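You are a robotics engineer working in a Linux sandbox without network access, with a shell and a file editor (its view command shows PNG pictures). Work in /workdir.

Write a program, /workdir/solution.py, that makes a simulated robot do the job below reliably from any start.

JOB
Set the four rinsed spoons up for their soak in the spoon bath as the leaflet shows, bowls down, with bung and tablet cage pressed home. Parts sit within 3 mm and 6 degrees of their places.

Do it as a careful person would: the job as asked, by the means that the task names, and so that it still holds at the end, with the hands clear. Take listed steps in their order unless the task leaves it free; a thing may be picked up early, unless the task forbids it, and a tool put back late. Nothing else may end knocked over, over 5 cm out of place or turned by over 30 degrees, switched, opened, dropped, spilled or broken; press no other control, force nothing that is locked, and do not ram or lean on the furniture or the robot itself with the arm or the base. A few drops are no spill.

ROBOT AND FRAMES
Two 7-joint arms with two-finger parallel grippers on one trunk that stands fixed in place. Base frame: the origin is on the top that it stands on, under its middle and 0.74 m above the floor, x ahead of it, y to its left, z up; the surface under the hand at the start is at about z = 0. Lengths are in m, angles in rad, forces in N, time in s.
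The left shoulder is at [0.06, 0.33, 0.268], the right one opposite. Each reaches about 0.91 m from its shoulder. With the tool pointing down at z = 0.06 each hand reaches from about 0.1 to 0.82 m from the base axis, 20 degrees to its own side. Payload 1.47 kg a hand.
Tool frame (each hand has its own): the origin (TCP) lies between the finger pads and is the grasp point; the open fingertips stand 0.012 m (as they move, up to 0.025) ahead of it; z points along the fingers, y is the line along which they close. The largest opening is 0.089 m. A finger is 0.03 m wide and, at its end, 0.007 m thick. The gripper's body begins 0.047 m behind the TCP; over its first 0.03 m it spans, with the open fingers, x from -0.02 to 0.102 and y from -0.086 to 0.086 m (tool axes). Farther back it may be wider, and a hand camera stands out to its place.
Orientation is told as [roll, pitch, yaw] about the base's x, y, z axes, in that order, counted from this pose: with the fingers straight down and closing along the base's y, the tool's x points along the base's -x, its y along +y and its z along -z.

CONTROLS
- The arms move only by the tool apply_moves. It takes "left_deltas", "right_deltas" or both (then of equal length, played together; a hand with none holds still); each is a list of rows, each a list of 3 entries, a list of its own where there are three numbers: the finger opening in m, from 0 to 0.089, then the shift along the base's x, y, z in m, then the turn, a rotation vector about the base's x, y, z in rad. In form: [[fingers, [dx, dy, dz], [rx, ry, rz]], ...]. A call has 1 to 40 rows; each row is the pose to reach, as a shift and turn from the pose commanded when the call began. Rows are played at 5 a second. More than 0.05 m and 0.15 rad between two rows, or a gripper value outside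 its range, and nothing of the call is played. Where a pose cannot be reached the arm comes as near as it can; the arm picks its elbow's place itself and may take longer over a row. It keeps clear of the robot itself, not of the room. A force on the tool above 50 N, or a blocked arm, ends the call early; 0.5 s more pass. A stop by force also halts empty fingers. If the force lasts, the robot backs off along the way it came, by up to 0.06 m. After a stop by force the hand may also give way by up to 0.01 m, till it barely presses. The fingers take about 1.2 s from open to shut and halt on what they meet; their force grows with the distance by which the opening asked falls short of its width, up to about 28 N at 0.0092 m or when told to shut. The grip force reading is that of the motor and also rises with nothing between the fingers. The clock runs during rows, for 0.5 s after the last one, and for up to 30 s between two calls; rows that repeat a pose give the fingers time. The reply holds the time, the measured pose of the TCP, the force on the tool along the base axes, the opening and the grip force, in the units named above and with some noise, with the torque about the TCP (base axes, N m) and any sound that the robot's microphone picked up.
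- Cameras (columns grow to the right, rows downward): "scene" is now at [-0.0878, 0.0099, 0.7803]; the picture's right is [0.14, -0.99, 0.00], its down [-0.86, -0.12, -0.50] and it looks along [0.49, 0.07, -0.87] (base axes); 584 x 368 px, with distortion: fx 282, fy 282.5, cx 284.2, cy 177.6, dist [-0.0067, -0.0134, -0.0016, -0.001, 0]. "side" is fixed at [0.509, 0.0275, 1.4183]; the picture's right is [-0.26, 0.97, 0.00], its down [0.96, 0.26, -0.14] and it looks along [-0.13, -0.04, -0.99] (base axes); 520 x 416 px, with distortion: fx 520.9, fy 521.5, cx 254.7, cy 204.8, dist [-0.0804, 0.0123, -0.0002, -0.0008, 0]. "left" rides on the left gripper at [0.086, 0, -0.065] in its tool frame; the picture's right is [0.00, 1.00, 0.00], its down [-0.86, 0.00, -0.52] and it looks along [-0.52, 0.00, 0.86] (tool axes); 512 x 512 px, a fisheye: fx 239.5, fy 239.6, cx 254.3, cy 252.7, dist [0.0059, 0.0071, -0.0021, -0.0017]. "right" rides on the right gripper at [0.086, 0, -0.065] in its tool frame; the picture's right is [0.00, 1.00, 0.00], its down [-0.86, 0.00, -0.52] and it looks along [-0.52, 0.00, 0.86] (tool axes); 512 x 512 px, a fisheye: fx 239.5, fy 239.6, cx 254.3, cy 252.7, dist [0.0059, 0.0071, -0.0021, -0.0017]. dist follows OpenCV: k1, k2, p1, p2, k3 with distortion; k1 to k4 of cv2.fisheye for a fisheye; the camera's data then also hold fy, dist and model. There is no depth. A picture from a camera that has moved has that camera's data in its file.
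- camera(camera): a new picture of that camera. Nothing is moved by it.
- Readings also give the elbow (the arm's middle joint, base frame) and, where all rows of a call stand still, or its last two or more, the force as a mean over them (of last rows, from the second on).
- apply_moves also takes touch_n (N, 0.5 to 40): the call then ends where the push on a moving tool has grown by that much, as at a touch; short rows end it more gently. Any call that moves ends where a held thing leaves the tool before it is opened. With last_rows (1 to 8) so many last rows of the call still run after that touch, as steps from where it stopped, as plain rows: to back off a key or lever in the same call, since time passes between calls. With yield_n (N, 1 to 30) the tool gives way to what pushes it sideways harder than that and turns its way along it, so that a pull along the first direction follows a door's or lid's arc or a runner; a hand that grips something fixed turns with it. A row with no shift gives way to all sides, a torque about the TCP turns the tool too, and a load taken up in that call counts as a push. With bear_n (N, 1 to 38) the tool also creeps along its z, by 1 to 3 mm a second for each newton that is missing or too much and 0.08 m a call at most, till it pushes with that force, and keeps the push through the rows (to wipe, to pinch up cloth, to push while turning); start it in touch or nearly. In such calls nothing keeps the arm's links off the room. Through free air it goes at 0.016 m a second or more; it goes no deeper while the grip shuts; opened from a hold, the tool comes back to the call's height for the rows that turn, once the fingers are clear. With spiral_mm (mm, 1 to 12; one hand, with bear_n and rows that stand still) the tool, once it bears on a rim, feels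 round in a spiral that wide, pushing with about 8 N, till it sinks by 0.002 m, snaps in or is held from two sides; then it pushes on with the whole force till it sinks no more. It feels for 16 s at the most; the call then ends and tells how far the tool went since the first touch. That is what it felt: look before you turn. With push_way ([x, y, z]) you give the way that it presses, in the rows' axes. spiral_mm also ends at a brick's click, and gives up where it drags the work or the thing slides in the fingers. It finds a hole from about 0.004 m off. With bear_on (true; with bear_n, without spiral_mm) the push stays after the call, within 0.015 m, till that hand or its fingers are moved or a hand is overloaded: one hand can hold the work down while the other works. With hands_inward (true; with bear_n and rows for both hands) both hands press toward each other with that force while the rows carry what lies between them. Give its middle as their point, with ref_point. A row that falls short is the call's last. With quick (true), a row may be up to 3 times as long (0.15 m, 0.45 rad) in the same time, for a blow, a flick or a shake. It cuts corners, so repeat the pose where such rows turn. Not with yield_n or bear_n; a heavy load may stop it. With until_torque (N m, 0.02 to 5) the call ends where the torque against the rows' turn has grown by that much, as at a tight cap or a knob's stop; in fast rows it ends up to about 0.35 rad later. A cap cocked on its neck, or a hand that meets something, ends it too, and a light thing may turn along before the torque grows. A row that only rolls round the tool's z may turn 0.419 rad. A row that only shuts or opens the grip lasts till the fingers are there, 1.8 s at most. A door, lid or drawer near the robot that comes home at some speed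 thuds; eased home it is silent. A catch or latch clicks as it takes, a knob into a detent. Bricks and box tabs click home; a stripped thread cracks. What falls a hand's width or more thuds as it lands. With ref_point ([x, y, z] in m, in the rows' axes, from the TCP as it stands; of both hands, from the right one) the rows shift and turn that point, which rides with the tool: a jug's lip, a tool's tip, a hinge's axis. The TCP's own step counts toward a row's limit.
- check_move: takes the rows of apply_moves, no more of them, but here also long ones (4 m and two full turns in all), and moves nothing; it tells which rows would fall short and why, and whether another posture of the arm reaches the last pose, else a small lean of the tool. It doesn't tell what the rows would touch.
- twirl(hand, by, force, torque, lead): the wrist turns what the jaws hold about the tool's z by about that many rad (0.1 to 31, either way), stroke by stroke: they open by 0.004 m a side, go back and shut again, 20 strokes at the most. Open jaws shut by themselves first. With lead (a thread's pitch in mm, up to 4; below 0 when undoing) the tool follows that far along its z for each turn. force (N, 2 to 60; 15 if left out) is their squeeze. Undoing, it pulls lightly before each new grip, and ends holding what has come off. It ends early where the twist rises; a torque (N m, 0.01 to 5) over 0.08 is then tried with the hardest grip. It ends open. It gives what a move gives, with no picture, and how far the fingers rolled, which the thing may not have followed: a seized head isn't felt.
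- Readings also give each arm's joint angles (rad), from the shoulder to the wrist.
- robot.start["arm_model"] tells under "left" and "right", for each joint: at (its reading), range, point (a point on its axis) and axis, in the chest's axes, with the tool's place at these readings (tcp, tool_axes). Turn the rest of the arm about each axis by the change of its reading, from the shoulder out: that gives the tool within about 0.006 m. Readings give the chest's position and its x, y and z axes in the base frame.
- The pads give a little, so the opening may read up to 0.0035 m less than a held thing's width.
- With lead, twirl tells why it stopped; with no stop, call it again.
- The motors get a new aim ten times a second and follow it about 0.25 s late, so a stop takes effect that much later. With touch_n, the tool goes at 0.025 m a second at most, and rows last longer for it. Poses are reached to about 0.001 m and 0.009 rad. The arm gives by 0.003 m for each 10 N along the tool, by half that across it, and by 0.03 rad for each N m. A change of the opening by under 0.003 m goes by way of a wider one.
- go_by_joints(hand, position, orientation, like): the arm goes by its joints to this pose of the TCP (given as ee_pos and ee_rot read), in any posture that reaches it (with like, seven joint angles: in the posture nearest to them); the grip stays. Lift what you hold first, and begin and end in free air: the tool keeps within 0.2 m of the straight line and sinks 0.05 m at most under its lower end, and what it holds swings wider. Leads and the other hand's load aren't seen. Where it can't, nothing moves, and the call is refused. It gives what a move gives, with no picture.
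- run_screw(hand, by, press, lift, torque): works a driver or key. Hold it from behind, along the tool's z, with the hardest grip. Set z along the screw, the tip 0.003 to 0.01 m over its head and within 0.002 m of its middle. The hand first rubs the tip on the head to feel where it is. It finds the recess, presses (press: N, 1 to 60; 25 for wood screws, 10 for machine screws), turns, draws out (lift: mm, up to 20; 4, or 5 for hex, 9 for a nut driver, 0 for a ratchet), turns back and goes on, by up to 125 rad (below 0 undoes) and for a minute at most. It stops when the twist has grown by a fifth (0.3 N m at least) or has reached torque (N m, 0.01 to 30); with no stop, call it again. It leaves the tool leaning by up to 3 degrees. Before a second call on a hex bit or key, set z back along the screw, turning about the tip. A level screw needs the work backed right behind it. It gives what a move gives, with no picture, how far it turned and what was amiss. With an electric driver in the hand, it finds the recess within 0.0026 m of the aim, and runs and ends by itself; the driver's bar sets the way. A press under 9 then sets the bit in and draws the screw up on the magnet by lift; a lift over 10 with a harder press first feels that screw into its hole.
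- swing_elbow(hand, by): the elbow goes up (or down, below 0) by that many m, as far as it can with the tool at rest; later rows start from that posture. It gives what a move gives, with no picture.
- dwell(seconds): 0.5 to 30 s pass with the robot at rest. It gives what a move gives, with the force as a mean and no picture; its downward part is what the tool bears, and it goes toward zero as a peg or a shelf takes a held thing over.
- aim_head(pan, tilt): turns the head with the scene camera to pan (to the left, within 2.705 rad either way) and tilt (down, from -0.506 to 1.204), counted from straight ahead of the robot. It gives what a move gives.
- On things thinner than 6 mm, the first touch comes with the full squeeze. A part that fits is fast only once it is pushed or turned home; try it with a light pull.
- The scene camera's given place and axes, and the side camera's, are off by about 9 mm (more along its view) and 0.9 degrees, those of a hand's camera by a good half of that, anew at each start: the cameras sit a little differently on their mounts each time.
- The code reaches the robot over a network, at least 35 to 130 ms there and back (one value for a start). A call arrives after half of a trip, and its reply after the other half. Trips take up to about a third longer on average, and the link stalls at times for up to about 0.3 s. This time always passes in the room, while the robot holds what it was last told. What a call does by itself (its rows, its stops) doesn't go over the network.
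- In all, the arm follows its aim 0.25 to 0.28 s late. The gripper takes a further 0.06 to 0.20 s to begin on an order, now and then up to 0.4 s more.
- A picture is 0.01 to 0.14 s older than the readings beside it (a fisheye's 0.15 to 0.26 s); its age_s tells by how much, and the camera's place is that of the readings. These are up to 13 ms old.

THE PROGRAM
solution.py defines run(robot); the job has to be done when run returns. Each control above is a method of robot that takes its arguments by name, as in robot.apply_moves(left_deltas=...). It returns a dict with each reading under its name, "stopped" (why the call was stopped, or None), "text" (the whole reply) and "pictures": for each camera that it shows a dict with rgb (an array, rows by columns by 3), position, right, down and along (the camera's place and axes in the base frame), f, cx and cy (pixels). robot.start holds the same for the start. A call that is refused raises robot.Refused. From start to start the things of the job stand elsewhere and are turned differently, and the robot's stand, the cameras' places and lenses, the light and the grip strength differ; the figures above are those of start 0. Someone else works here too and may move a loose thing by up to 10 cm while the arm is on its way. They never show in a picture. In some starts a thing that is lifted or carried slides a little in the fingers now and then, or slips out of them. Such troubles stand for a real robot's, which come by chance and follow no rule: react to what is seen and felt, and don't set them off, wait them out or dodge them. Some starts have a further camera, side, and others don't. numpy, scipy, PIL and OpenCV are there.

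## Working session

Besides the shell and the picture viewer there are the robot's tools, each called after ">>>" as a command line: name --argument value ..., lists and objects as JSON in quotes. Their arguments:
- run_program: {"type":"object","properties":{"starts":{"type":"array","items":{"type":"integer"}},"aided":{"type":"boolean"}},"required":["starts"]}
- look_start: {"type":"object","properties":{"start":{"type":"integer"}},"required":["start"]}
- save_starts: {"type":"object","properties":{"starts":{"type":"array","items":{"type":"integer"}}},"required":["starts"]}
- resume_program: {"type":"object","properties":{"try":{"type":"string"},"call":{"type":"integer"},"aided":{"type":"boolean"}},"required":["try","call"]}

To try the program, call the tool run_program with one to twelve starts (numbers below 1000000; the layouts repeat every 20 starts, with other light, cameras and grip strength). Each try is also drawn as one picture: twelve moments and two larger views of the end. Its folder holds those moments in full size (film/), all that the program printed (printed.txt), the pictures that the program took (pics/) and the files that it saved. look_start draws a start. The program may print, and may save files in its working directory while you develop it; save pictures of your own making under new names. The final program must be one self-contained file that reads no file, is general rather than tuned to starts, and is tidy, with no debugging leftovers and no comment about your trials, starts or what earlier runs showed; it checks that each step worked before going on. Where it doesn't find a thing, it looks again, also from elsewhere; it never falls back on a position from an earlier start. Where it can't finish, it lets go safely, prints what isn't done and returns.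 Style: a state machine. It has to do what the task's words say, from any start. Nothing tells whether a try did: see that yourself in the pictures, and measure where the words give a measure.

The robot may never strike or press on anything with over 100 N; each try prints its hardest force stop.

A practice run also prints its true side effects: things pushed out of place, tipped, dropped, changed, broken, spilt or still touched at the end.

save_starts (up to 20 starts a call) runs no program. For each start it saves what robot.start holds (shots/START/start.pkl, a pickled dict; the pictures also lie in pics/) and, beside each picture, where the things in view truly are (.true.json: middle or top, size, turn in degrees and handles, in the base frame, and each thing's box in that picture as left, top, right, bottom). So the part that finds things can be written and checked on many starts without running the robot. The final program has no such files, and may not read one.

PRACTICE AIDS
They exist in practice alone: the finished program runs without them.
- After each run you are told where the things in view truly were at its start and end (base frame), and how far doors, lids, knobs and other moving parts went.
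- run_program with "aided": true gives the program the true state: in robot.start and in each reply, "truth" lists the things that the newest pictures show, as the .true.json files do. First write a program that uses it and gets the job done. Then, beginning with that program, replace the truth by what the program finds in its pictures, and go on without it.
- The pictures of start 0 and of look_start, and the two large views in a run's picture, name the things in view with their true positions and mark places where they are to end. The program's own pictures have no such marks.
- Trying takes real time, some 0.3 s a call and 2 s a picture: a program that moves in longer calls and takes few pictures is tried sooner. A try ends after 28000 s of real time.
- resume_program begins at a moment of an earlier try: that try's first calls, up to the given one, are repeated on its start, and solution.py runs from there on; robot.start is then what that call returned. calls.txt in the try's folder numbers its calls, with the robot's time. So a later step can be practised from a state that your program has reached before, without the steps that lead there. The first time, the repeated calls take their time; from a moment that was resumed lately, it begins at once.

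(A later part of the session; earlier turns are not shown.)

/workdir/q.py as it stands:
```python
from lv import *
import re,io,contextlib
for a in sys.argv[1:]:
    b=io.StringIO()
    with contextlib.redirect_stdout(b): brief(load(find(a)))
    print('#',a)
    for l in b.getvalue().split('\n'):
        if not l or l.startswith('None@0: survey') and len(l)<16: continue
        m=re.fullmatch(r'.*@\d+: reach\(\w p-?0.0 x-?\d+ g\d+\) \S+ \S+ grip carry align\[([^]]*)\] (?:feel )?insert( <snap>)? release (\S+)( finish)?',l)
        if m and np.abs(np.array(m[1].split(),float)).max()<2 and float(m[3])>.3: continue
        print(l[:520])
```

>>> run_program --starts '[105,108,110,112,113,115,118,119,127,131,136,137]'

```text
start 105: the program ran to its end; ended at 934 s after 727 calls; force stops 0; side effects: none; picture: runs/032_start105/film.png
truly, at the start (base frame, m): spoon bath middle [0.2, 0.052, 0.026], turned -88.0 degrees; sterilising tablet middle [0.343, 0.131, 0.007], turned -109.0 degrees; blue comb middle [0.178, 0.191, 0.017], turned -2.0 degrees; white comb middle [0.234, 0.275, 0.021], turned 0.0 degrees; steel weight bar middle [0.234, 0.32, 0.023], turned 0.0 degrees; white dosing spoon middle [0.234, -0.157, 0.034], turned 0.0 degrees; brown dosing spoon middle [0.234, -0.267, 0.034], turned 0.0 degrees; brown dosing spoon middle [0.234, -0.102, 0.034], turned 0.0 degrees; red dosing spoon middle [0.234, -0.212, 0.034], turned 0.0 degrees; drain bung middle [0.36, 0.032, 0.008], turned 145.0 degrees; tablet cage middle [0.311, 0.412, 0.009], turned -111.0 degrees; spoon soak leaflet middle [0.57, 0.001, 0.133], turned -88.0 degrees; handle board middle [0.349, 0.485, 0.089], turned 0.0 degrees; short divider middle [0.349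, 0.525, 0.037], turned 0.0 degrees; green bottle cap middle [0.186, 0.43, 0.008], turned 90.0 degrees; short divider middle [0.349, 0.565, 0.037], turned 0.0 degrees
truly, at the end (base frame, m): spoon bath middle [0.198, 0.048, 0.026], turned -87.0 degrees; sterilising tablet middle [0.18, 0.097, 0.013], turned 165.0 degrees; blue comb middle [0.231, 0.05, 0.023], turned -87.0 degrees; white comb middle [0.132, 0.045, 0.023], turned 93.0 degrees; steel weight bar middle [0.182, 0.048, 0.05], turned -87.0 degrees; white dosing spoon middle [0.193, 0.118, 0.036], turned 2.0 degrees; brown dosing spoon middle [0.199, 0.025, 0.036], turned 2.0 degrees; brown dosing spoon middle [0.197, 0.071, 0.036], turned 2.0 degrees; red dosing spoon middle [0.201, -0.022, 0.036], turned 3.0 degrees; drain bung middle [0.209, -0.001, 0.015], turned 58.0 degrees; tablet cage middle [0.18, 0.096, 0.015], turned -89.0 degrees; handle board middle [0.349, 0.485, 0.089], turned 0.0 degrees; gift box leaflet middle [0.463, -0.54, 0.133], turned -90.0 degrees; short divider middle [0.349, 0.525, 0.037], turned 0.0 degrees; short divider middle [0.349, 0.565, 0.037], turned 0.0 degrees; red gift box lid flap middle [0.301, -0.52, 0.002], turned to 0.0 degrees (shut 90.0, open 0.0)
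truly, parts that move: red gift box lid flap turns from 90 (shut) to 0 (open) degrees: 0 at the start, 0 to 0 on the way, 0 at the end; red gift box lid turns from 90 (shut) to 0 (open) degrees: -0 at the start, -0 to -0 on the way, -0 at the end; red gift box left lid wing turns from 90 (shut) to 0 (open) degrees: 0 at the start, 0 to 0 on the way, 0 at the end; red gift box right lid wing turns from 90 (shut) to 0 (open) degrees: 0 at the start, 0 to 0 on the way, 0 at the end; red gift box left back ear turns from 90 (shut) to 0 (open) degrees: 0 at the start, 0 to 0 on the way, 0 at the end; red gift box left side turns from 90 (shut) to 0 (open) degrees: 0 at the start, 0 to 0 on the way, 0 at the end
Done: all parts are in the bath.

start 108: the program ran to its end; ended at 600 s after 485 calls; force stops 0; side effects: none; picture: runs/032_start108/film.png
truly, at the start (base frame, m): spoon bath middle [0.22, 0.014, 0.026], turned -71.0 degrees; sterilising tablet middle [0.397, -0.059, 0.007], turned -157.0 degrees; blue comb middle [0.284, 0.18, 0.021], turned 0.0 degrees; white comb middle [0.284, 0.225, 0.021], turned 0.0 degrees; steel weight bar middle [0.309, 0.3, 0.019], turned 5.0 degrees; white dosing spoon middle [0.284, -0.207, 0.034], turned 0.0 degrees; brown dosing spoon middle [0.284, -0.317, 0.034], turned 0.0 degrees; brown dosing spoon middle [0.284, -0.152, 0.034], turned 0.0 degrees; red dosing spoon middle [0.284, -0.262, 0.034], turned 0.0 degrees; drain bung middle [0.413, -0.143, 0.008], turned -105.0 degrees; tablet cage middle [0.542, 0.313, 0.009], turned 167.0 degrees; handle board middle [0.399, 0.435, 0.089], turned 0.0 degrees; spoon soak leaflet middle [0.621, -0.031, 0.133], turned -91.0 degrees; green bottle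 cap middle [0.236, 0.38, 0.008], turned 90.0 degrees; yellow bottle cap middle [0.164, 0.38, 0.008], turned 90.0 degrees; short divider middle [0.399, 0.475, 0.037], turned 0.0 degrees
truly, at the end (base frame, m): spoon bath middle [0.22, 0.015, 0.026], turned -71.0 degrees; sterilising tablet middle [0.19, 0.054, 0.013], turned 155.0 degrees; blue comb middle [0.252, 0.025, 0.023], turned -71.0 degrees; white comb middle [0.158, -0.007, 0.023], turned -71.0 degrees; steel weight bar middle [0.205, 0.009, 0.05], turned -71.0 degrees; white dosing spoon middle [0.198, 0.081, 0.036], turned 19.0 degrees; brown dosing spoon middle [0.227, -0.009, 0.036], turned 20.0 degrees; brown dosing spoon middle [0.212, 0.037, 0.036], turned 19.0 degrees; red dosing spoon middle [0.243, -0.053, 0.036], turned 19.0 degrees; drain bung middle [0.244, -0.03, 0.015], turned -19.0 degrees; tablet cage middle [0.189, 0.055, 0.015], turned 108.0 degrees; handle board middle [0.399, 0.435, 0.089], turned 0.0 degrees; short divider middle [0.399, 0.515, 0.037], turned 0.0 degrees; short divider middle [0.399, 0.475, 0.037], turned 0.0 degrees; yellow bottle cap middle [0.236, 0.52, 0.008], turned 90.0 degrees; gift box leaflet middle [0.513, -0.59, 0.133], turned -90.0 degrees
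truly, parts that move: red gift box left lid wing turns from 90 (shut) to 0 (open) degrees: 0 at the start, 0 to 0 on the way, 0 at the end; red gift box lid turns from 90 (shut) to 0 (open) degrees: -0 at the start, -0 to -0 on the way, -0 at the end; red gift box lid flap turns from 90 (shut) to 0 (open) degrees: 0 at the start, 0 to 0 on the way, 0 at the end; red gift box left back ear turns from 90 (shut) to 0 (open) degrees: 0 at the start, 0 to 0 on the way, 0 at the end; red gift box left side turns from 90 (shut) to 0 (open) degrees: 0 at the start, 0 to 0 on the way, 0 at the end
Done: all parts are in the bath.

start 110: the program ran to its end; ended at 707 s after 642 calls; force stops 0; side effects: none; picture: runs/032_start110/film.png
truly, at the start (base frame, m): spoon bath middle [0.304, 0.014, 0.026], turned 86.0 degrees; sterilising tablet middle [0.098, 0.247, 0.007], turned -16.0 degrees; blue comb middle [0.284, 0.18, 0.021], turned 0.0 degrees; white comb middle [0.284, 0.225, 0.021], turned 0.0 degrees; steel weight bar middle [0.284, 0.27, 0.023], turned 0.0 degrees; white dosing spoon middle [0.284, -0.207, 0.034], turned 0.0 degrees; brown dosing spoon middle [0.284, -0.317, 0.034], turned 0.0 degrees; brown dosing spoon middle [0.284, -0.152, 0.034], turned 0.0 degrees; red dosing spoon middle [0.284, -0.262, 0.034], turned 0.0 degrees; drain bung middle [0.486, -0.283, 0.008], turned 88.0 degrees; tablet cage middle [0.457, 0.338, 0.009], turned 115.0 degrees; spoon soak leaflet middle [0.619, -0.011, 0.133], turned -87.0 degrees; handle board middle [0.399, 0.435, 0.089], turned 0.0 degrees; short divider middle [0.399, 0.475, 0.037], turned 0.0 degrees; green bottle cap middle [0.236, 0.38, 0.008], turned 90.0 degrees;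 short divider middle [0.399, 0.515, 0.037], turned 0.0 degrees
truly, at the end (base frame, m): spoon bath middle [0.303, 0.014, 0.026], turned 86.0 degrees; sterilising tablet middle [0.316, -0.035, 0.013], turned 70.0 degrees; blue comb middle [0.27, 0.017, 0.023], turned -94.0 degrees; white comb middle [0.369, 0.01, 0.023], turned -94.0 degrees; steel weight bar middle [0.319, 0.012, 0.05], turned -94.0 degrees; white dosing spoon middle [0.299, -0.056, 0.036], turned 176.0 degrees; brown dosing spoon middle [0.301, -0.009, 0.036], turned 176.0 degrees; brown dosing spoon middle [0.305, 0.038, 0.036], turned 176.0 degrees; red dosing spoon middle [0.308, 0.085, 0.036], turned 176.0 degrees; drain bung middle [0.298, 0.065, 0.015], turned 174.0 degrees; tablet cage middle [0.316, -0.035, 0.015], turned 87.0 degrees; handle board middle [0.399, 0.435, 0.089], turned 0.0 degrees; short divider middle [0.399, 0.515, 0.037], turned 0.0 degrees; short divider middle [0.399, 0.475, 0.037], turned 0.0 degrees; yellow bottle cap middle [0.236, 0.52, 0.008], turned 90.0 degrees; gift box leaflet middle [0.513, -0.59, 0.133], turned -90.0 degrees
truly, parts that move: red gift box left lid wing turns from 90 (shut) to 0 (open) degrees: 0 at the start, 0 to 0 on the way, 0 at the end; red gift box lid turns from 90 (shut) to 0 (open) degrees: -0 at the start, -0 to -0 on the way, -0 at the end; red gift box lid flap turns from 90 (shut) to 0 (open) degrees: 0 at the start, 0 to 0 on the way, 0 at the end; red gift box left back ear turns from 90 (shut) to 0 (open) degrees: 0 at the start, 0 to 0 on the way, 0 at the end; red gift box left side turns from 90 (shut) to 0 (open) degrees: 0 at the start, 0 to 0 on the way, 0 at the end
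Done: all parts are in the bath.

start 112: the program ran to its end; ended at 636 s after 494 calls; force stops 0; side effects: none; picture: runs/032_start112/film.png
truly, at the start (base frame, m): spoon bath middle [0.34, 0.01, 0.026], turned 8.0 degrees; sterilising tablet middle [0.475, 0.206, 0.007], turned 86.0 degrees; blue comb middle [0.334, 0.18, 0.021], turned 0.0 degrees; white comb middle [0.334, 0.225, 0.021], turned 0.0 degrees; steel weight bar middle [0.334, 0.27, 0.023], turned 0.0 degrees; white dosing spoon middle [0.334, -0.207, 0.034], turned 0.0 degrees; brown dosing spoon middle [0.334, -0.317, 0.034], turned 0.0 degrees; brown dosing spoon middle [0.334, -0.152, 0.034], turned 0.0 degrees; red dosing spoon middle [0.334, -0.262, 0.034], turned 0.0 degrees; drain bung middle [0.525, 0.138, 0.008], turned -152.0 degrees; tablet cage middle [0.538, 0.288, 0.009], turned -107.0 degrees; spoon soak leaflet middle [0.674, 0.019, 0.133], turned -90.0 degrees; red gift box left lid wing middle [0.32, -0.455, 0.002], turned to 0.0 degrees (shut 90.0, open 0.0); handle board middle [0.449, 0.435, 0.089], turned 0.0 degrees; green bottle cap middle [0.286, 0.38, 0.008], turned 90.0 degrees; red gift box left back ear middle [0.228, -0.444, 0.002], turned to 0.0 degrees (shut 90.0, open 0.0)
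truly, at the end (base frame, m): spoon bath middle [0.34, 0.01, 0.026], turned 8.0 degrees; sterilising tablet middle [0.295, -0.013, 0.013], turned 72.0 degrees; blue comb middle [0.335, 0.044, 0.023], turned 9.0 degrees; white comb middle [0.35, -0.054, 0.023], turned 8.0 degrees; steel weight bar middle [0.343, -0.006, 0.05], turned 8.0 degrees; white dosing spoon middle [0.27, 0.0, 0.036], turned 99.0 degrees; brown dosing spoon middle [0.364, 0.013, 0.036], turned 99.0 degrees; brown dosing spoon middle [0.317, 0.007, 0.036], turned 99.0 degrees; red dosing spoon middle [0.41, 0.021, 0.036], turned 99.0 degrees; drain bung middle [0.388, 0.027, 0.015], turned -166.0 degrees; tablet cage middle [0.295, -0.012, 0.015], turned -172.0 degrees; handle board middle [0.449, 0.435, 0.089], turned 0.0 degrees; yellow bottle cap middle [0.286, 0.52, 0.008], turned 90.0 degrees; green bottle cap middle [0.286, 0.45, 0.008], turned 90.0 degrees; short divider middle [0.449, 0.515, 0.037], turned 0.0 degrees; short divider middle [0.449, 0.475, 0.037], turned 0.0 degrees
truly, parts that move: red gift box left lid wing turns from 90 (shut) to 0 (open) degrees: 0 at the start, 0 to 0 on the way, 0 at the end; red gift box left back ear turns from 90 (shut) to 0 (open) degrees: 0 at the start, 0 to 0 on the way, 0 at the end; red gift box lid turns from 90 (shut) to 0 (open) degrees: -0 at the start, -0 to -0 on the way, -0 at the end; red gift box back wall turns from 90 (shut) to 0 (open) degrees: -0 at the start, -0 to -0 on the way, -0 at the end; red gift box lid flap turns from 90 (shut) to 0 (open) degrees: 0 at the start, 0 to 0 on the way, 0 at the end; red gift box left side turns from 90 (shut) to 0 (open) degrees: 0 at the start, 0 to 0 on the way, 0 at the end
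Done: all parts are in the bath.

start 113: the program ran to its end; ended at 607 s after 475 calls; force stops 0; side effects: none; picture: runs/032_start113/film.png
truly, at the start (base frame, m): spoon bath middle [0.283, 0.012, 0.026], turned -88.0 degrees; sterilising tablet middle [0.46, 0.022, 0.007], turned -177.0 degrees; blue comb middle [0.364, 0.149, 0.017], turned 4.0 degrees; white comb middle [0.284, 0.225, 0.021], turned 0.0 degrees; steel weight bar middle [0.284, 0.27, 0.023], turned 0.0 degrees; white dosing spoon middle [0.284, -0.207, 0.034], turned 0.0 degrees; brown dosing spoon middle [0.284, -0.317, 0.034], turned 0.0 degrees; brown dosing spoon middle [0.284, -0.152, 0.034], turned 0.0 degrees; red dosing spoon middle [0.284, -0.262, 0.034], turned 0.0 degrees; drain bung middle [0.478, -0.229, 0.008], turned -97.0 degrees; tablet cage middle [0.461, 0.078, 0.009], turned 91.0 degrees; spoon soak leaflet middle [0.612, 0.124, 0.133], turned -87.0 degrees; handle board middle [0.399, 0.435, 0.089], turned 0.0 degrees; red gift box left lid wing middle [0.27, -0.455, 0.002], turned to 0.0 degrees (shut 90.0, open 0.0); green bottle cap middle [0.236, 0.38, 0.008], turned 90.0 degrees
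truly, at the end (base frame, m): spoon bath middle [0.283, 0.012, 0.026], turned -88.0 degrees; sterilising tablet middle [0.265, 0.06, 0.013], turned 163.0 degrees; blue comb middle [0.317, 0.012, 0.023], turned 92.0 degrees; white comb middle [0.217, 0.009, 0.023], turned -88.0 degrees; steel weight bar middle [0.267, 0.011, 0.05], turned -88.0 degrees; white dosing spoon middle [0.28, 0.082, 0.036], turned 2.0 degrees; brown dosing spoon middle [0.283, -0.012, 0.036], turned 2.0 degrees; brown dosing spoon middle [0.282, 0.035, 0.036], turned 2.0 degrees; red dosing spoon middle [0.286, -0.059, 0.036], turned 2.0 degrees; drain bung middle [0.294, -0.038, 0.015], turned -96.0 degrees; tablet cage middle [0.265, 0.059, 0.015], turned 91.0 degrees; handle board middle [0.399, 0.435, 0.089], turned 0.0 degrees; short divider middle [0.399, 0.515, 0.037], turned 0.0 degrees; short divider middle [0.399, 0.475, 0.037], turned 0.0 degrees; yellow bottle cap middle [0.236, 0.52, 0.008], turned 90.0 degrees; gift box leaflet middle [0.513, -0.59, 0.133], turned -90.0 degrees
truly, parts that move: red gift box left lid wing turns from 90 (shut) to 0 (open) degrees: 0 at the start, 0 to 0 on the way, 0 at the end; red gift box lid turns from 90 (shut) to 0 (open) degrees: -0 at the start, -0 to -0 on the way, -0 at the end; red gift box lid flap turns from 90 (shut) to 0 (open) degrees: 0 at the start, 0 to 0 on the way, 0 at the end; red gift box left back ear turns from 90 (shut) to 0 (open) degrees: 0 at the start, 0 to 0 on the way, 0 at the end; red gift box left side turns from 90 (shut) to 0 (open) degrees: 0 at the start, 0 to 0 on the way, 0 at the end
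Done: all parts are in the bath.

start 115: the program ran to its end; ended at 609 s after 480 calls; force stops 0; side effects: none; picture: runs/032_start115/film.png
truly, at the start (base frame, m): spoon bath middle [0.317, -0.034, 0.026], turned -17.0 degrees; sterilising tablet middle [0.48, 0.109, 0.007], turned 81.0 degrees; blue comb middle [0.334, 0.13, 0.021], turned 0.0 degrees; white comb middle [0.334, 0.175, 0.021], turned 0.0 degrees; steel weight bar middle [0.334, 0.22, 0.023], turned 0.0 degrees; white dosing spoon middle [0.334, -0.258, 0.034], turned 0.0 degrees; brown dosing spoon middle [0.334, -0.368, 0.034], turned 0.0 degrees; brown dosing spoon middle [0.334, -0.202, 0.034], turned 0.0 degrees; red dosing spoon middle [0.334, -0.313, 0.034], turned 0.0 degrees; drain bung middle [0.382, -0.433, 0.008], turned 58.0 degrees; tablet cage middle [0.495, -0.027, 0.009], turned 11.0 degrees; handle board middle [0.449, 0.385, 0.089], turned 0.0 degrees; spoon soak leaflet middle [0.665, -0.044, 0.133], turned -93.0 degrees; green bottle cap middle [0.286, 0.33, 0.008], turned 90.0 degrees; gift box leaflet middle [0.563, -0.64, 0.133], turned -90.0 degrees; short divider middle [0.449, 0.425, 0.037], turned 0.0 degrees
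truly, at the end (base frame, m): spoon bath middle [0.317, -0.034, 0.026], turned -17.0 degrees; sterilising tablet middle [0.266, -0.035, 0.013], turned -26.0 degrees; blue comb middle [0.327, -0.002, 0.023], turned -17.0 degrees; white comb middle [0.297, -0.097, 0.023], turned -17.0 degrees; steel weight bar middle [0.312, -0.049, 0.05], turned -17.0 degrees; white dosing spoon middle [0.25, -0.015, 0.036], turned 73.0 degrees; brown dosing spoon middle [0.34, -0.041, 0.036], turned 73.0 degrees; brown dosing spoon middle [0.294, -0.027, 0.036], turned 73.0 degrees; red dosing spoon middle [0.385, -0.054, 0.036], turned 73.0 degrees; drain bung middle [0.368, -0.04, 0.015], turned 108.0 degrees; tablet cage middle [0.267, -0.035, 0.015], turned -18.0 degrees; handle board middle [0.449, 0.385, 0.089], turned 0.0 degrees; yellow bottle cap middle [0.286, 0.47, 0.008], turned 90.0 degrees; short divider middle [0.449, 0.465, 0.037], turned 0.0 degrees; wooden bottle carrier middle [0.354, 0.62, 0.031], turned -90.0 degrees; red gift box left lid wing middle [0.32, -0.505, 0.002], turned to 0.0 degrees (shut 90.0, open 0.0)
truly, parts that move: red gift box left lid wing turns from 90 (shut) to 0 (open) degrees: 0 at the start, 0 to 0 on the way, 0 at the end; red gift box left back ear turns from 90 (shut) to 0 (open) degrees: 0 at the start, 0 to 0 on the way, 0 at the end; red gift box lid turns from 90 (shut) to 0 (open) degrees: -0 at the start, -0 to -0 on the way, -0 at the end; red gift box back wall turns from 90 (shut) to 0 (open) degrees: -0 at the start, -0 to -0 on the way, -0 at the end; red gift box lid flap turns from 90 (shut) to 0 (open) degrees: 0 at the start, 0 to 0 on the way, 0 at the end; red gift box left side turns from 90 (shut) to 0 (open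) degrees: 0 at the start, 0 to 0 on the way, 0 at the end
Done: all parts are in the bath.

start 118: the program ran to its end; ended at 1066 s after 822 calls; force stops 0; side effects: none; picture: runs/032_start118/film.png
truly, at the start (base frame, m): spoon bath middle [0.22, 0.005, 0.026], turned 97.0 degrees; sterilising tablet middle [0.413, -0.056, 0.007], turned 112.0 degrees; blue comb middle [0.284, 0.18, 0.021], turned 0.0 degrees; white comb middle [0.284, 0.225, 0.021], turned 0.0 degrees; steel weight bar middle [0.353, 0.303, 0.019], turned -21.0 degrees; white dosing spoon middle [0.284, -0.208, 0.034], turned 0.0 degrees; brown dosing spoon middle [0.284, -0.318, 0.034], turned 0.0 degrees; brown dosing spoon middle [0.284, -0.152, 0.034], turned 0.0 degrees; red dosing spoon middle [0.284, -0.263, 0.034], turned 0.0 degrees; drain bung middle [0.456, -0.265, 0.008], turned 17.0 degrees; tablet cage middle [0.428, 0.14, 0.009], turned 1.0 degrees; spoon soak leaflet middle [0.602, 0.058, 0.133], turned -94.0 degrees; handle board middle [0.399, 0.435, 0.089], turned 0.0 degrees; green bottle cap middle [0.236, 0.38, 0.008], turned 90.0 degrees; short divider middle [0.399, 0.475, 0.037], turned 0.0 degrees; yellow bottle cap middle [0.164, 0.38, 0.008], turned 90.0 degrees
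truly, at the end (base frame, m): spoon bath middle [0.217, 0.005, 0.026], turned 98.0 degrees; sterilising tablet middle [0.24, -0.04, 0.013], turned 76.0 degrees; blue comb middle [0.183, 0.0, 0.023], turned -82.0 degrees; white comb middle [0.282, 0.015, 0.023], turned -82.0 degrees; steel weight bar middle [0.232, 0.006, 0.05], turned -81.0 degrees; white dosing spoon middle [0.228, -0.066, 0.036], turned -172.0 degrees; brown dosing spoon middle [0.213, 0.027, 0.036], turned -172.0 degrees; brown dosing spoon middle [0.22, -0.019, 0.036], turned -170.0 degrees; red dosing spoon middle [0.207, 0.075, 0.036], turned -172.0 degrees; drain bung middle [0.201, 0.053, 0.015], turned 117.0 degrees; tablet cage middle [0.24, -0.04, 0.015], turned -82.0 degrees; handle board middle [0.399, 0.435, 0.089], turned 0.0 degrees; short divider middle [0.399, 0.515, 0.037], turned 0.0 degrees; short divider middle [0.399, 0.475, 0.037], turned 0.0 degrees; yellow bottle cap middle [0.236, 0.52, 0.008], turned 90.0 degrees; gift box leaflet middle [0.513, -0.59, 0.133], turned -90.0 degrees
truly, parts that move: red gift box left lid wing turns from 90 (shut) to 0 (open) degrees: 0 at the start, 0 to 0 on the way, 0 at the end; red gift box lid turns from 90 (shut) to 0 (open) degrees: -0 at the start, -0 to -0 on the way, -0 at the end; red gift box lid flap turns from 90 (shut) to 0 (open) degrees: 0 at the start, 0 to 0 on the way, 0 at the end; red gift box left back ear turns from 90 (shut) to 0 (open) degrees: 0 at the start, 0 to 0 on the way, 0 at the end; red gift box left side turns from 90 (shut) to 0 (open) degrees: 0 at the start, 0 to 0 on the way, 0 at the end
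Done: all parts are in the bath.

start 119: the program ran to its end; ended at 960 s after 761 calls; force stops 0; side effects: none; picture: runs/032_start119/film.png
truly, at the start (base frame, m): spoon bath middle [0.327, 0.003, 0.026], turned 97.0 degrees; sterilising tablet middle [0.508, 0.258, 0.007], turned -100.0 degrees; blue comb middle [0.329, 0.153, 0.017], turned 7.0 degrees; white comb middle [0.284, 0.225, 0.021], turned 0.0 degrees; steel weight bar middle [0.276, 0.309, 0.019], turned 12.0 degrees; white dosing spoon middle [0.284, -0.207, 0.034], turned 0.0 degrees; brown dosing spoon middle [0.284, -0.317, 0.034], turned 0.0 degrees; brown dosing spoon middle [0.284, -0.152, 0.034], turned 0.0 degrees; red dosing spoon middle [0.284, -0.262, 0.034], turned 0.0 degrees; drain bung middle [0.411, -0.235, 0.008], turned -70.0 degrees; tablet cage middle [0.475, 0.159, 0.009], turned 170.0 degrees; spoon soak leaflet middle [0.628, 0.0, 0.133], turned -90.0 degrees; handle board middle [0.399, 0.435, 0.089], turned 0.0 degrees; green bottle cap middle [0.236, 0.38, 0.008], turned 90.0 degrees; yellow bottle cap middle [0.164, 0.38, 0.008], turned 90.0 degrees; short divider middle [0.399, 0.475, 0.037], turned 0.0 degrees
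truly, at the end (base frame, m): spoon bath middle [0.327, 0.003, 0.026], turned 98.0 degrees; blue comb middle [0.294, -0.002, 0.023], turned 98.0 degrees; white comb middle [0.393, 0.012, 0.023], turned -82.0 degrees; steel weight bar middle [0.343, 0.006, 0.05], turned -82.0 degrees; white dosing spoon middle [0.337, -0.067, 0.036], turned -172.0 degrees; brown dosing spoon middle [0.323, 0.026, 0.036], turned -172.0 degrees; brown dosing spoon middle [0.33, -0.019, 0.036], turned -172.0 degrees; red dosing spoon middle [0.318, 0.071, 0.036], turned -172.0 degrees; drain bung middle [0.311, 0.051, 0.015], turned 27.0 degrees; tablet cage middle [0.349, -0.043, 0.015], turned -83.0 degrees; handle board middle [0.399, 0.435, 0.089], turned 0.0 degrees; short divider middle [0.399, 0.515, 0.037], turned 0.0 degrees; short divider middle [0.399, 0.475, 0.037], turned 0.0 degrees; yellow bottle cap middle [0.236, 0.52, 0.008], turned 90.0 degrees; gift box leaflet middle [0.513, -0.59, 0.133], turned -90.0 degrees; green bottle cap middle [0.236, 0.45, 0.008], turned 90.0 degrees
truly, parts that move: red gift box left lid wing turns from 90 (shut) to 0 (open) degrees: 0 at the start, 0 to 0 on the way, 0 at the end; red gift box lid turns from 90 (shut) to 0 (open) degrees: -0 at the start, -0 to -0 on the way, -0 at the end; red gift box lid flap turns from 90 (shut) to 0 (open) degrees: 0 at the start, 0 to 0 on the way, 0 at the end; red gift box left back ear turns from 90 (shut) to 0 (open) degrees: 0 at the start, 0 to 0 on the way, 0 at the end; red gift box left side turns from 90 (shut) to 0 (open) degrees: 0 at the start, 0 to 0 on the way, 0 at the end; red gift box back wall turns from 90 (shut) to 0 (open) degrees: -0 at the start, -0 to -0 on the way, -0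 at the end
Done: all parts are in the bath.

start 127: the program ran to its end; ended at 642 s after 664 calls; force stops 0; side effects: none; picture: runs/032_start127/film.png
truly, at the start (base frame, m): spoon bath middle [0.24, 0.034, 0.026], turned -83.0 degrees; sterilising tablet middle [0.466, 0.342, 0.007], turned -44.0 degrees; blue comb middle [0.284, 0.18, 0.021], turned 0.0 degrees; white comb middle [0.284, 0.225, 0.021], turned 0.0 degrees; steel weight bar middle [0.284, 0.27, 0.023], turned 0.0 degrees; white dosing spoon middle [0.284, -0.207, 0.034], turned 0.0 degrees; brown dosing spoon middle [0.284, -0.317, 0.034], turned 0.0 degrees; brown dosing spoon middle [0.284, -0.152, 0.034], turned 0.0 degrees; red dosing spoon middle [0.284, -0.262, 0.034], turned 0.0 degrees; drain bung middle [0.412, -0.216, 0.008], turned 30.0 degrees; tablet cage middle [0.137, 0.207, 0.009], turned -55.0 degrees; handle board middle [0.399, 0.435, 0.089], turned 0.0 degrees; spoon soak leaflet middle [0.601, -0.052, 0.133], turned -88.0 degrees; short divider middle [0.399, 0.475, 0.037], turned 0.0 degrees; short divider middle [0.399, 0.515, 0.037], turned 0.0 degrees; green bottle cap middle [0.236, 0.38, 0.008], turned 90.0 degrees
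truly, at the end (base frame, m): spoon bath middle [0.24, 0.034, 0.026], turned -83.0 degrees; sterilising tablet middle [0.219, 0.08, 0.013], turned -82.0 degrees; blue comb middle [0.284, 0.18, 0.021], turned 0.0 degrees; white comb middle [0.317, 0.225, 0.021], turned 0.0 degrees; steel weight bar middle [0.284, 0.27, 0.023], turned 0.0 degrees; white dosing spoon middle [0.281, -0.203, 0.034], turned -3.0 degrees; brown dosing spoon middle [0.284, -0.317, 0.034], turned 0.0 degrees; brown dosing spoon middle [0.284, -0.152, 0.034], turned 0.0 degrees; red dosing spoon middle [0.287, -0.261, 0.034], turned -1.0 degrees; drain bung middle [0.255, -0.015, 0.015], turned 126.0 degrees; tablet cage middle [0.417, 0.247, 0.009], turned 41.0 degrees; handle board middle [0.399, 0.435, 0.089], turned 0.0 degrees; short divider middle [0.399, 0.515, 0.037], turned 0.0 degrees; short divider middle [0.399, 0.475, 0.037], turned 0.0 degrees; yellow bottle cap middle [0.236, 0.52, 0.008], turned 90.0 degrees; green bottle cap middle [0.236, 0.45, 0.008], turned 90.0 degrees
truly, parts that move: red gift box left lid wing turns from 90 (shut) to 0 (open) degrees: 0 at the start, 0 to 0 on the way, 0 at the end; red gift box lid turns from 90 (shut) to 0 (open) degrees: -0 at the start, -0 to -0 on the way, -0 at the end; red gift box lid flap turns from 90 (shut) to 0 (open) degrees: 0 at the start, 0 to 0 on the way, 0 at the end; red gift box left back ear turns from 90 (shut) to 0 (open) degrees: 0 at the start, 0 to 0 on the way, 0 at the end
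Stopped: no room to set the tablet cage down.
Not in place: tablet cage, blue comb, white comb, white spoon, first brown spoon, second brown spoon, red spoon, weight bar.

start 131: the program ran to its end; ended at 646 s after 480 calls; force stops 0; side effects: none; picture: runs/032_start131/film.png
truly, at the start (base frame, m): spoon bath middle [0.235, 0.072, 0.026], turned 84.0 degrees; sterilising tablet middle [0.411, 0.399, 0.007], turned -164.0 degrees; blue comb middle [0.334, 0.23, 0.021], turned 0.0 degrees; white comb middle [0.334, 0.275, 0.021], turned 0.0 degrees; steel weight bar middle [0.241, 0.339, 0.019], turned 11.0 degrees; white dosing spoon middle [0.334, -0.158, 0.034], turned 0.0 degrees; brown dosing spoon middle [0.334, -0.268, 0.034], turned 0.0 degrees; brown dosing spoon middle [0.334, -0.102, 0.034], turned 0.0 degrees; red dosing spoon middle [0.334, -0.213, 0.034], turned 0.0 degrees; drain bung middle [0.503, 0.05, 0.008], turned -57.0 degrees; tablet cage middle [0.43, 0.101, 0.009], turned -90.0 degrees; handle board middle [0.449, 0.485, 0.089], turned 0.0 degrees; green bottle cap middle [0.286, 0.43, 0.008], turned 90.0 degrees; spoon soak leaflet middle [0.678, 0.05, 0.133], turned -90.0 degrees; short divider middle [0.449, 0.525, 0.037], turned 0.0 degrees; yellow bottle cap middle [0.214, 0.43, 0.008], turned 90.0 degrees
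truly, at the end (base frame, m): spoon bath middle [0.235, 0.069, 0.026], turned 84.0 degrees; sterilising tablet middle [0.247, 0.02, 0.013], turned -170.0 degrees; blue comb middle [0.202, 0.073, 0.023], turned -96.0 degrees; white comb middle [0.301, 0.062, 0.023], turned -96.0 degrees; steel weight bar middle [0.252, 0.068, 0.05], turned -96.0 degrees; white dosing spoon middle [0.229, -0.001, 0.036], turned 174.0 degrees; brown dosing spoon middle [0.238, 0.092, 0.036], turned 174.0 degrees; brown dosing spoon middle [0.233, 0.045, 0.036], turned 174.0 degrees; red dosing spoon middle [0.245, 0.139, 0.036], turned 175.0 degrees; drain bung middle [0.232, 0.12, 0.015], turned -17.0 degrees; tablet cage middle [0.246, 0.02, 0.015], turned -96.0 degrees; handle board middle [0.449, 0.485, 0.089], turned 0.0 degrees; green bottle cap middle [0.286, 0.5, 0.008], turned 90.0 degrees; short divider middle [0.449, 0.525, 0.037], turned 0.0 degrees; green bottle cap middle [0.286, 0.43, 0.008], turned 90.0 degrees; yellow bottle cap middle [0.286, 0.57, 0.008], turned 90.0 degrees
truly, parts that move: red gift box lid turns from 90 (shut) to 0 (open) degrees: -0 at the start, -0 to -0 on the way, -0 at the end; red gift box back wall turns from 90 (shut) to 0 (open) degrees: -0 at the start, -0 to -0 on the way, -0 at the end; red gift box left lid wing turns from 90 (shut) to 0 (open) degrees: 0 at the start, 0 to 0 on the way, 0 at the end; red gift box lid flap turns from 90 (shut) to 0 (open) degrees: 0 at the start, 0 to 0 on the way, 0 at the end; red gift box left back ear turns from 90 (shut) to 0 (open) degrees: 0 at the start, 0 to 0 on the way, 0 at the end; red gift box left side turns from 90 (shut) to 0 (open) degrees: 0 at the start, 0 to 0 on the way, 0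 at the end; red gift box left front ear turns from 90 (shut) to 0 (open) degrees: -0 at the start, -0 to -0 on the way, -0 at the end
Done: all parts are in the bath.

start 136: the program ran to its end; ended at 986 s after 750 calls; force stops 0; side effects: none; picture: runs/032_start136/film.png
truly, at the start (base frame, m): spoon bath middle [0.261, 0.025, 0.026], turned -174.0 degrees; sterilising tablet middle [0.458, 0.056, 0.007], turned 63.0 degrees; blue comb middle [0.294, 0.18, 0.021], turned 0.0 degrees; white comb middle [0.284, 0.225, 0.021], turned 0.0 degrees; steel weight bar middle [0.228, 0.312, 0.019], turned 0.0 degrees; white dosing spoon middle [0.284, -0.207, 0.034], turned 0.0 degrees; brown dosing spoon middle [0.284, -0.317, 0.034], turned 0.0 degrees; brown dosing spoon middle [0.284, -0.152, 0.034], turned 0.0 degrees; red dosing spoon middle [0.284, -0.262, 0.034], turned 0.0 degrees; drain bung middle [0.478, -0.081, 0.008], turned -71.0 degrees; tablet cage middle [0.488, 0.34, 0.009], turned -118.0 degrees; spoon soak leaflet middle [0.608, -0.022, 0.133], turned -90.0 degrees; handle board middle [0.399, 0.435, 0.089], turned 0.0 degrees; green bottle cap middle [0.236, 0.38, 0.008], turned 90.0 degrees; short divider middle [0.399, 0.475, 0.037], turned 0.0 degrees; yellow bottle cap middle [0.164, 0.38, 0.008], turned 90.0 degrees
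truly, at the end (base frame, m): spoon bath middle [0.264, 0.025, 0.026], turned -174.0 degrees; sterilising tablet middle [0.31, 0.047, 0.013], turned 1.0 degrees; blue comb middle [0.266, -0.008, 0.023], turned 6.0 degrees; white comb middle [0.257, 0.091, 0.023], turned 6.0 degrees; steel weight bar middle [0.261, 0.041, 0.05], turned 6.0 degrees; white dosing spoon middle [0.333, 0.034, 0.036], turned -84.0 degrees; brown dosing spoon middle [0.241, 0.025, 0.036], turned -84.0 degrees; brown dosing spoon middle [0.287, 0.028, 0.036], turned -84.0 degrees; red dosing spoon middle [0.194, 0.018, 0.036], turned -85.0 degrees; drain bung middle [0.215, 0.011, 0.015], turned -85.0 degrees; tablet cage middle [0.31, 0.046, 0.015], turned -172.0 degrees; handle board middle [0.399, 0.435, 0.089], turned 0.0 degrees; short divider middle [0.399, 0.515, 0.037], turned 0.0 degrees; short divider middle [0.399, 0.475, 0.037], turned 0.0 degrees; yellow bottle cap middle [0.236, 0.52, 0.008], turned 90.0 degrees; gift box leaflet middle [0.513, -0.59, 0.133], turned -90.0 degrees
truly, parts that move: red gift box left lid wing turns from 90 (shut) to 0 (open) degrees: 0 at the start, 0 to 0 on the way, 0 at the end; red gift box lid turns from 90 (shut) to 0 (open) degrees: -0 at the start, -0 to -0 on the way, -0 at the end; red gift box lid flap turns from 90 (shut) to 0 (open) degrees: 0 at the start, 0 to 0 on the way, 0 at the end; red gift box left back ear turns from 90 (shut) to 0 (open) degrees: 0 at the start, 0 to 0 on the way, 0 at the end; red gift box left side turns from 90 (shut) to 0 (open) degrees: 0 at the start, 0 to 0 on the way, 0 at the end
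Done: all parts are in the bath.

start 137: the program ran to its end; ended at 700 s after 558 calls; force stops 0; side effects: none; picture: runs/032_start137/film.png
truly, at the start (base frame, m): spoon bath middle [0.265, 0.032, 0.026], turned -87.0 degrees; sterilising tablet middle [0.472, -0.097, 0.007], turned 83.0 degrees; blue comb middle [0.284, 0.18, 0.021], turned 0.0 degrees; white comb middle [0.284, 0.225, 0.021], turned 0.0 degrees; steel weight bar middle [0.242, 0.301, 0.019], turned 18.0 degrees; white dosing spoon middle [0.284, -0.207, 0.034], turned 0.0 degrees; brown dosing spoon middle [0.284, -0.317, 0.034], turned 0.0 degrees; brown dosing spoon middle [0.284, -0.152, 0.034], turned 0.0 degrees; red dosing spoon middle [0.284, -0.262, 0.034], turned 0.0 degrees; drain bung middle [0.194, -0.128, 0.008], turned 107.0 degrees; tablet cage middle [0.474, 0.195, 0.009], turned -163.0 degrees; handle board middle [0.399, 0.435, 0.089], turned 0.0 degrees; spoon soak leaflet middle [0.624, -0.026, 0.133], turned -91.0 degrees; short divider middle [0.399, 0.475, 0.037], turned 0.0 degrees; green bottle cap middle [0.236, 0.38, 0.008], turned 90.0 degrees; short divider middle [0.399, 0.515, 0.037], turned 0.0 degrees
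truly, at the end (base frame, m): spoon bath middle [0.264, 0.032, 0.026], turned -87.0 degrees; sterilising tablet middle [0.245, 0.079, 0.013], turned 158.0 degrees; blue comb middle [0.298, 0.033, 0.023], turned -87.0 degrees; white comb middle [0.199, 0.027, 0.023], turned -87.0 degrees; steel weight bar middle [0.248, 0.032, 0.05], turned -87.0 degrees; white dosing spoon middle [0.26, 0.101, 0.036], turned 3.0 degrees; brown dosing spoon middle [0.265, 0.009, 0.036], turned 4.0 degrees; brown dosing spoon middle [0.264, 0.055, 0.036], turned 4.0 degrees; red dosing spoon middle [0.268, -0.039, 0.036], turned 4.0 degrees; drain bung middle [0.276, -0.017, 0.015], turned 110.0 degrees; tablet cage middle [0.245, 0.079, 0.015], turned -86.0 degrees; handle board middle [0.399, 0.435, 0.089], turned 0.0 degrees; short divider middle [0.399, 0.515, 0.037], turned 0.0 degrees; short divider middle [0.399, 0.475, 0.037], turned 0.0 degrees; yellow bottle cap middle [0.236, 0.52, 0.008], turned 90.0 degrees; gift box leaflet middle [0.513, -0.59, 0.133], turned -90.0 degrees
truly, parts that move: red gift box left lid wing turns from 90 (shut) to 0 (open) degrees: 0 at the start, 0 to 0 on the way, 0 at the end; red gift box lid turns from 90 (shut) to 0 (open) degrees: -0 at the start, -0 to -0 on the way, -0 at the end; red gift box lid flap turns from 90 (shut) to 0 (open) degrees: 0 at the start, 0 to 0 on the way, 0 at the end; red gift box left back ear turns from 90 (shut) to 0 (open) degrees: 0 at the start, 0 to 0 on the way, 0 at the end; red gift box left side turns from 90 (shut) to 0 (open) degrees: 0 at the start, 0 to 0 on the way, 0 at the end
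Done: all parts are in the bath.
```

```bash
cd /workdir; cp -r runs/032_start* data/; sed -i 's/l\[:520\]/l[:1100]/' q.py; python3 q.py 032_start105 032_start108 032_start110 032_start112 032_start113 032_start115 032_start118 032_start119 032_start127 032_start131 032_start136 032_start137 | grep -v "^red spoon@[0-9]*: reach(r p0.0 x12 g6) .... .... grip carry align\[[^]]*\] insert release .... inspect .... .... .... ....$" | grep -v "^weight bar@[0-9]*: reach([^)]*) .... .... grip carry align\[[^]]*\] feel insert release .... inspect .... .... .... .... finish$"
```

```text
# 032_start105
tablet@134: reach(l p0.0 x0 g15) 0.54 0.37 grip carry align[-0.1  0.2 -0.1] insert missed carry align[ 1.3 -0.5  0.5] insert release 0.63
tablet cage@178: reach(l p-0.2 x-5 g12) 0.75 0.80 grip carry align[-0.1 -0.4 -0.3] insert <snap> release 0.74
white comb@254: reach(l p-0.2 x25 g8) 0.46 0.49 grip carry align[-0.   0.7  0. ] feel missed carry align[10.4 -0.   6.7] feel insert missed put_back find q1.28/t0 q1.35/t0 reach(r p0.0 x-40 g28) 0.37 0.45 grip carry align[-3.4  0.7  0.2] feel insert missed carry align[-6.2 -0.3  0.2] feel insert release 0.40
weight bar@578: reach(l p-0.2 x5 g10) 0.43 0.47 grip carry align[ 8.2 -0.9 -0. ] feel insert missed carry align[-2.5  0.1  0.3] feel insert missed put_back find q0.73/t2 q1.13/t0 reach(l p0.0 x0 g28) 0.36 0.45 grip carry align[ 0.  -0.7 -0.1] feel insert release 0.64 inspect 0.67 0.65 0.72 0.76 finish
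# 032_start108
# 032_start110
tablet@136: reach(r p-0.4 x8 g9) 0.62 0.36 grip withdraw retreat find q0.36/t0 q0.62/t0 reach(r p0.0 x0 g8) refused235 reach(r p0.0 x0 g8) refused247 refused248 reach(r p0.2 x-3 g4) refused290 0.27 0.37 grip carry align[ 0.  -0.6 -0. ] insert release 0.43
white spoon@437: reach(r p0.0 x12 g6) 0.56 0.60 grip carry align[ 2.   0.5 -0.3] insert release 0.68
# 032_start112
bung@101: reach(l p0.0 x0 g18) 0.57 0.62 grip carry align[ 0.1 -0.7  0.2] insert missed carry align[-0.4 -0.3  0. ] insert <snap> release 0.51
# 032_start113
# 032_start115
# 032_start118
red spoon@415: reach(r p0.0 x12 g6) 0.73 0.72 grip carry !447:stopped (right hand): the align dropped find q1.46/t2 q1.30/t1 inspect 0.65 0.55 0.11 reach(r p0.0 x12 g4) 0.53 0.45 grip put_back find q1.33/t167 q1.24/t174
second brown spoon@561: reach(l p-0.0 x12 g1) 0.34 0.33 grip retreat inspect 0.75 0.70 reach(r p-0.0 x6 g1) 0.36 0.33 grip put_back find q2.28/t0 q2.17/t0 reach(r p0.0 x12 g25) 0.72 0.70 grip carry align[ 0.9  0.8 -1.1] insert release 0.66
red spoon@683: reach(r PINCH p0.0 x78 g33) 0.63 0.65 grip offer take_over 0.45 0.51 carry align[ 0.4 -1.   0.3] insert release 0.78 inspect 0.76 0.70 0.69 0.80
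# 032_start119
first brown spoon@329: reach(r p0.0 x12 g6) 0.70 0.68 grip carry !360:stopped in row 9 (right h put_back dropped find q1.08/t15 q1.01/t18 inspect 0.66 reach(r p-0.2 x12 g2) 0.57 0.54 grip put_back find q2.20/t0 q2.08/t0 reach(r p0.0 x12 g21) 0.74 0.70 grip carry align[ 0.4 -0.4 -0.8] insert release 0.72
red spoon@552: reach(r p0.0 x12 g6) 0.76 0.74 grip carry put_back dropped find q1.67/t179 q1.53/t179 inspect 0.73 0.72 0.69 reach(r PINCH p0.0 x75 g20) 0.69 0.70 grip offer take_over 0.49 0.52 carry align[ 0.6  0.5 -0. ] insert release 0.78 inspect 0.73 0.73 0.68 0.75
# 032_start127
tablet cage@168: reach(l p-0.2 x-5 g3) 0.75 0.79 grip withdraw retreat find q1.24/t0 refused303 q1.07/t0 reach(r p-0.4 x-15 g-6)(none) 0.76 0.80 grip retreat reach(l p-0.6 x-16 g-5)(none) 0.74 0.73 grip retreat reach(r p0.9 x23 g-3)(none) 0.73 0.76 grip carry !395:stopped in row 5 (right h put_back dropped find q0.55/t88 refused422 q0.55/t87 inspect 0.62 reach(r PINCH p0.9 x13 g-4)(none) 0.65 retreat reach(l PINCH p0.9 x13 g-4)(none) 0.56 0.52 grip offer put_back find q0.65/t90 q0.59/t90 reach(r PINCH p-0.4 x-0 g12) 0.69 0.69 grip offer put_back refused558 refused559 refused564 refused565 refused573 refused574 refused579 refused580 refused586 refused587 refused592 refused593 refused599 refused600 refused603 refused604 GIVEUP stop refused611 refused612 refused617 refused618 refused626 refused627 refused632 refused633 refused639 refused640 refused645 refused646 refused652 refused653 refused656 refused657 finish
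# 032_start131
# 032_start136
bung@101: reach(l p0.0 x0 g8) 0.61 0.64 grip carry !118:stopped in row 6 (left ha put_back dropped find q1.36/t0 q1.44/t0 inspect reach(l p0.0 x0 g7) 0.60 0.60 grip carry align[0.4 0.3 2.3] insert <snap> release 0.49
red spoon@439: reach(r p0.0 x12 g6) 0.76 0.73 grip carry !458:stopped in row 13 (right  put_back dropped find q1.75/t178 q1.62/t179 inspect 0.70 0.62 0.61 reach(l PINCH p-0.0 x-28 g4) 0.67 0.69 grip offer take_over 0.42 0.57 carry !559:stopped in row 7 (right h put_back dropped find q1.13/t13 q1.04/t167 inspect 0.72 0.64 0.64 reach(r PINCH p0.0 x-60 g27) 0.63 0.62 grip offer take_over 0.53 0.53 carry align[ 0.4  0.7 -0.2] insert release 0.76 inspect 0.71 0.63 0.63 0.72
weight bar@682: reach(l p-0.2 x5 g9) 0.53 0.54 grip carry align[ 3.3 -0.6 -0.1] feel missed carry align[-0.1  0.1  0.1] feel insert release 0.60 inspect 0.70 0.62 0.60 0.70 finish
# 032_start137
bung@101: find q1.27/t0 q1.03/t0 reach(l p0.0 x-5 g2) 0.38 0.41 grip carry align[ 0.3 -0.3  0.2] insert <snap> release 0.37
tablet@166: reach(r p0.0 x0 g5) 0.64 0.63 grip withdraw retreat find q0.70/t0 q0.81/t0 reach(l p0.0 x0 g21) 0.67 0.55 grip carry align[-1.3  0.  -0.4] insert release 0.61
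```

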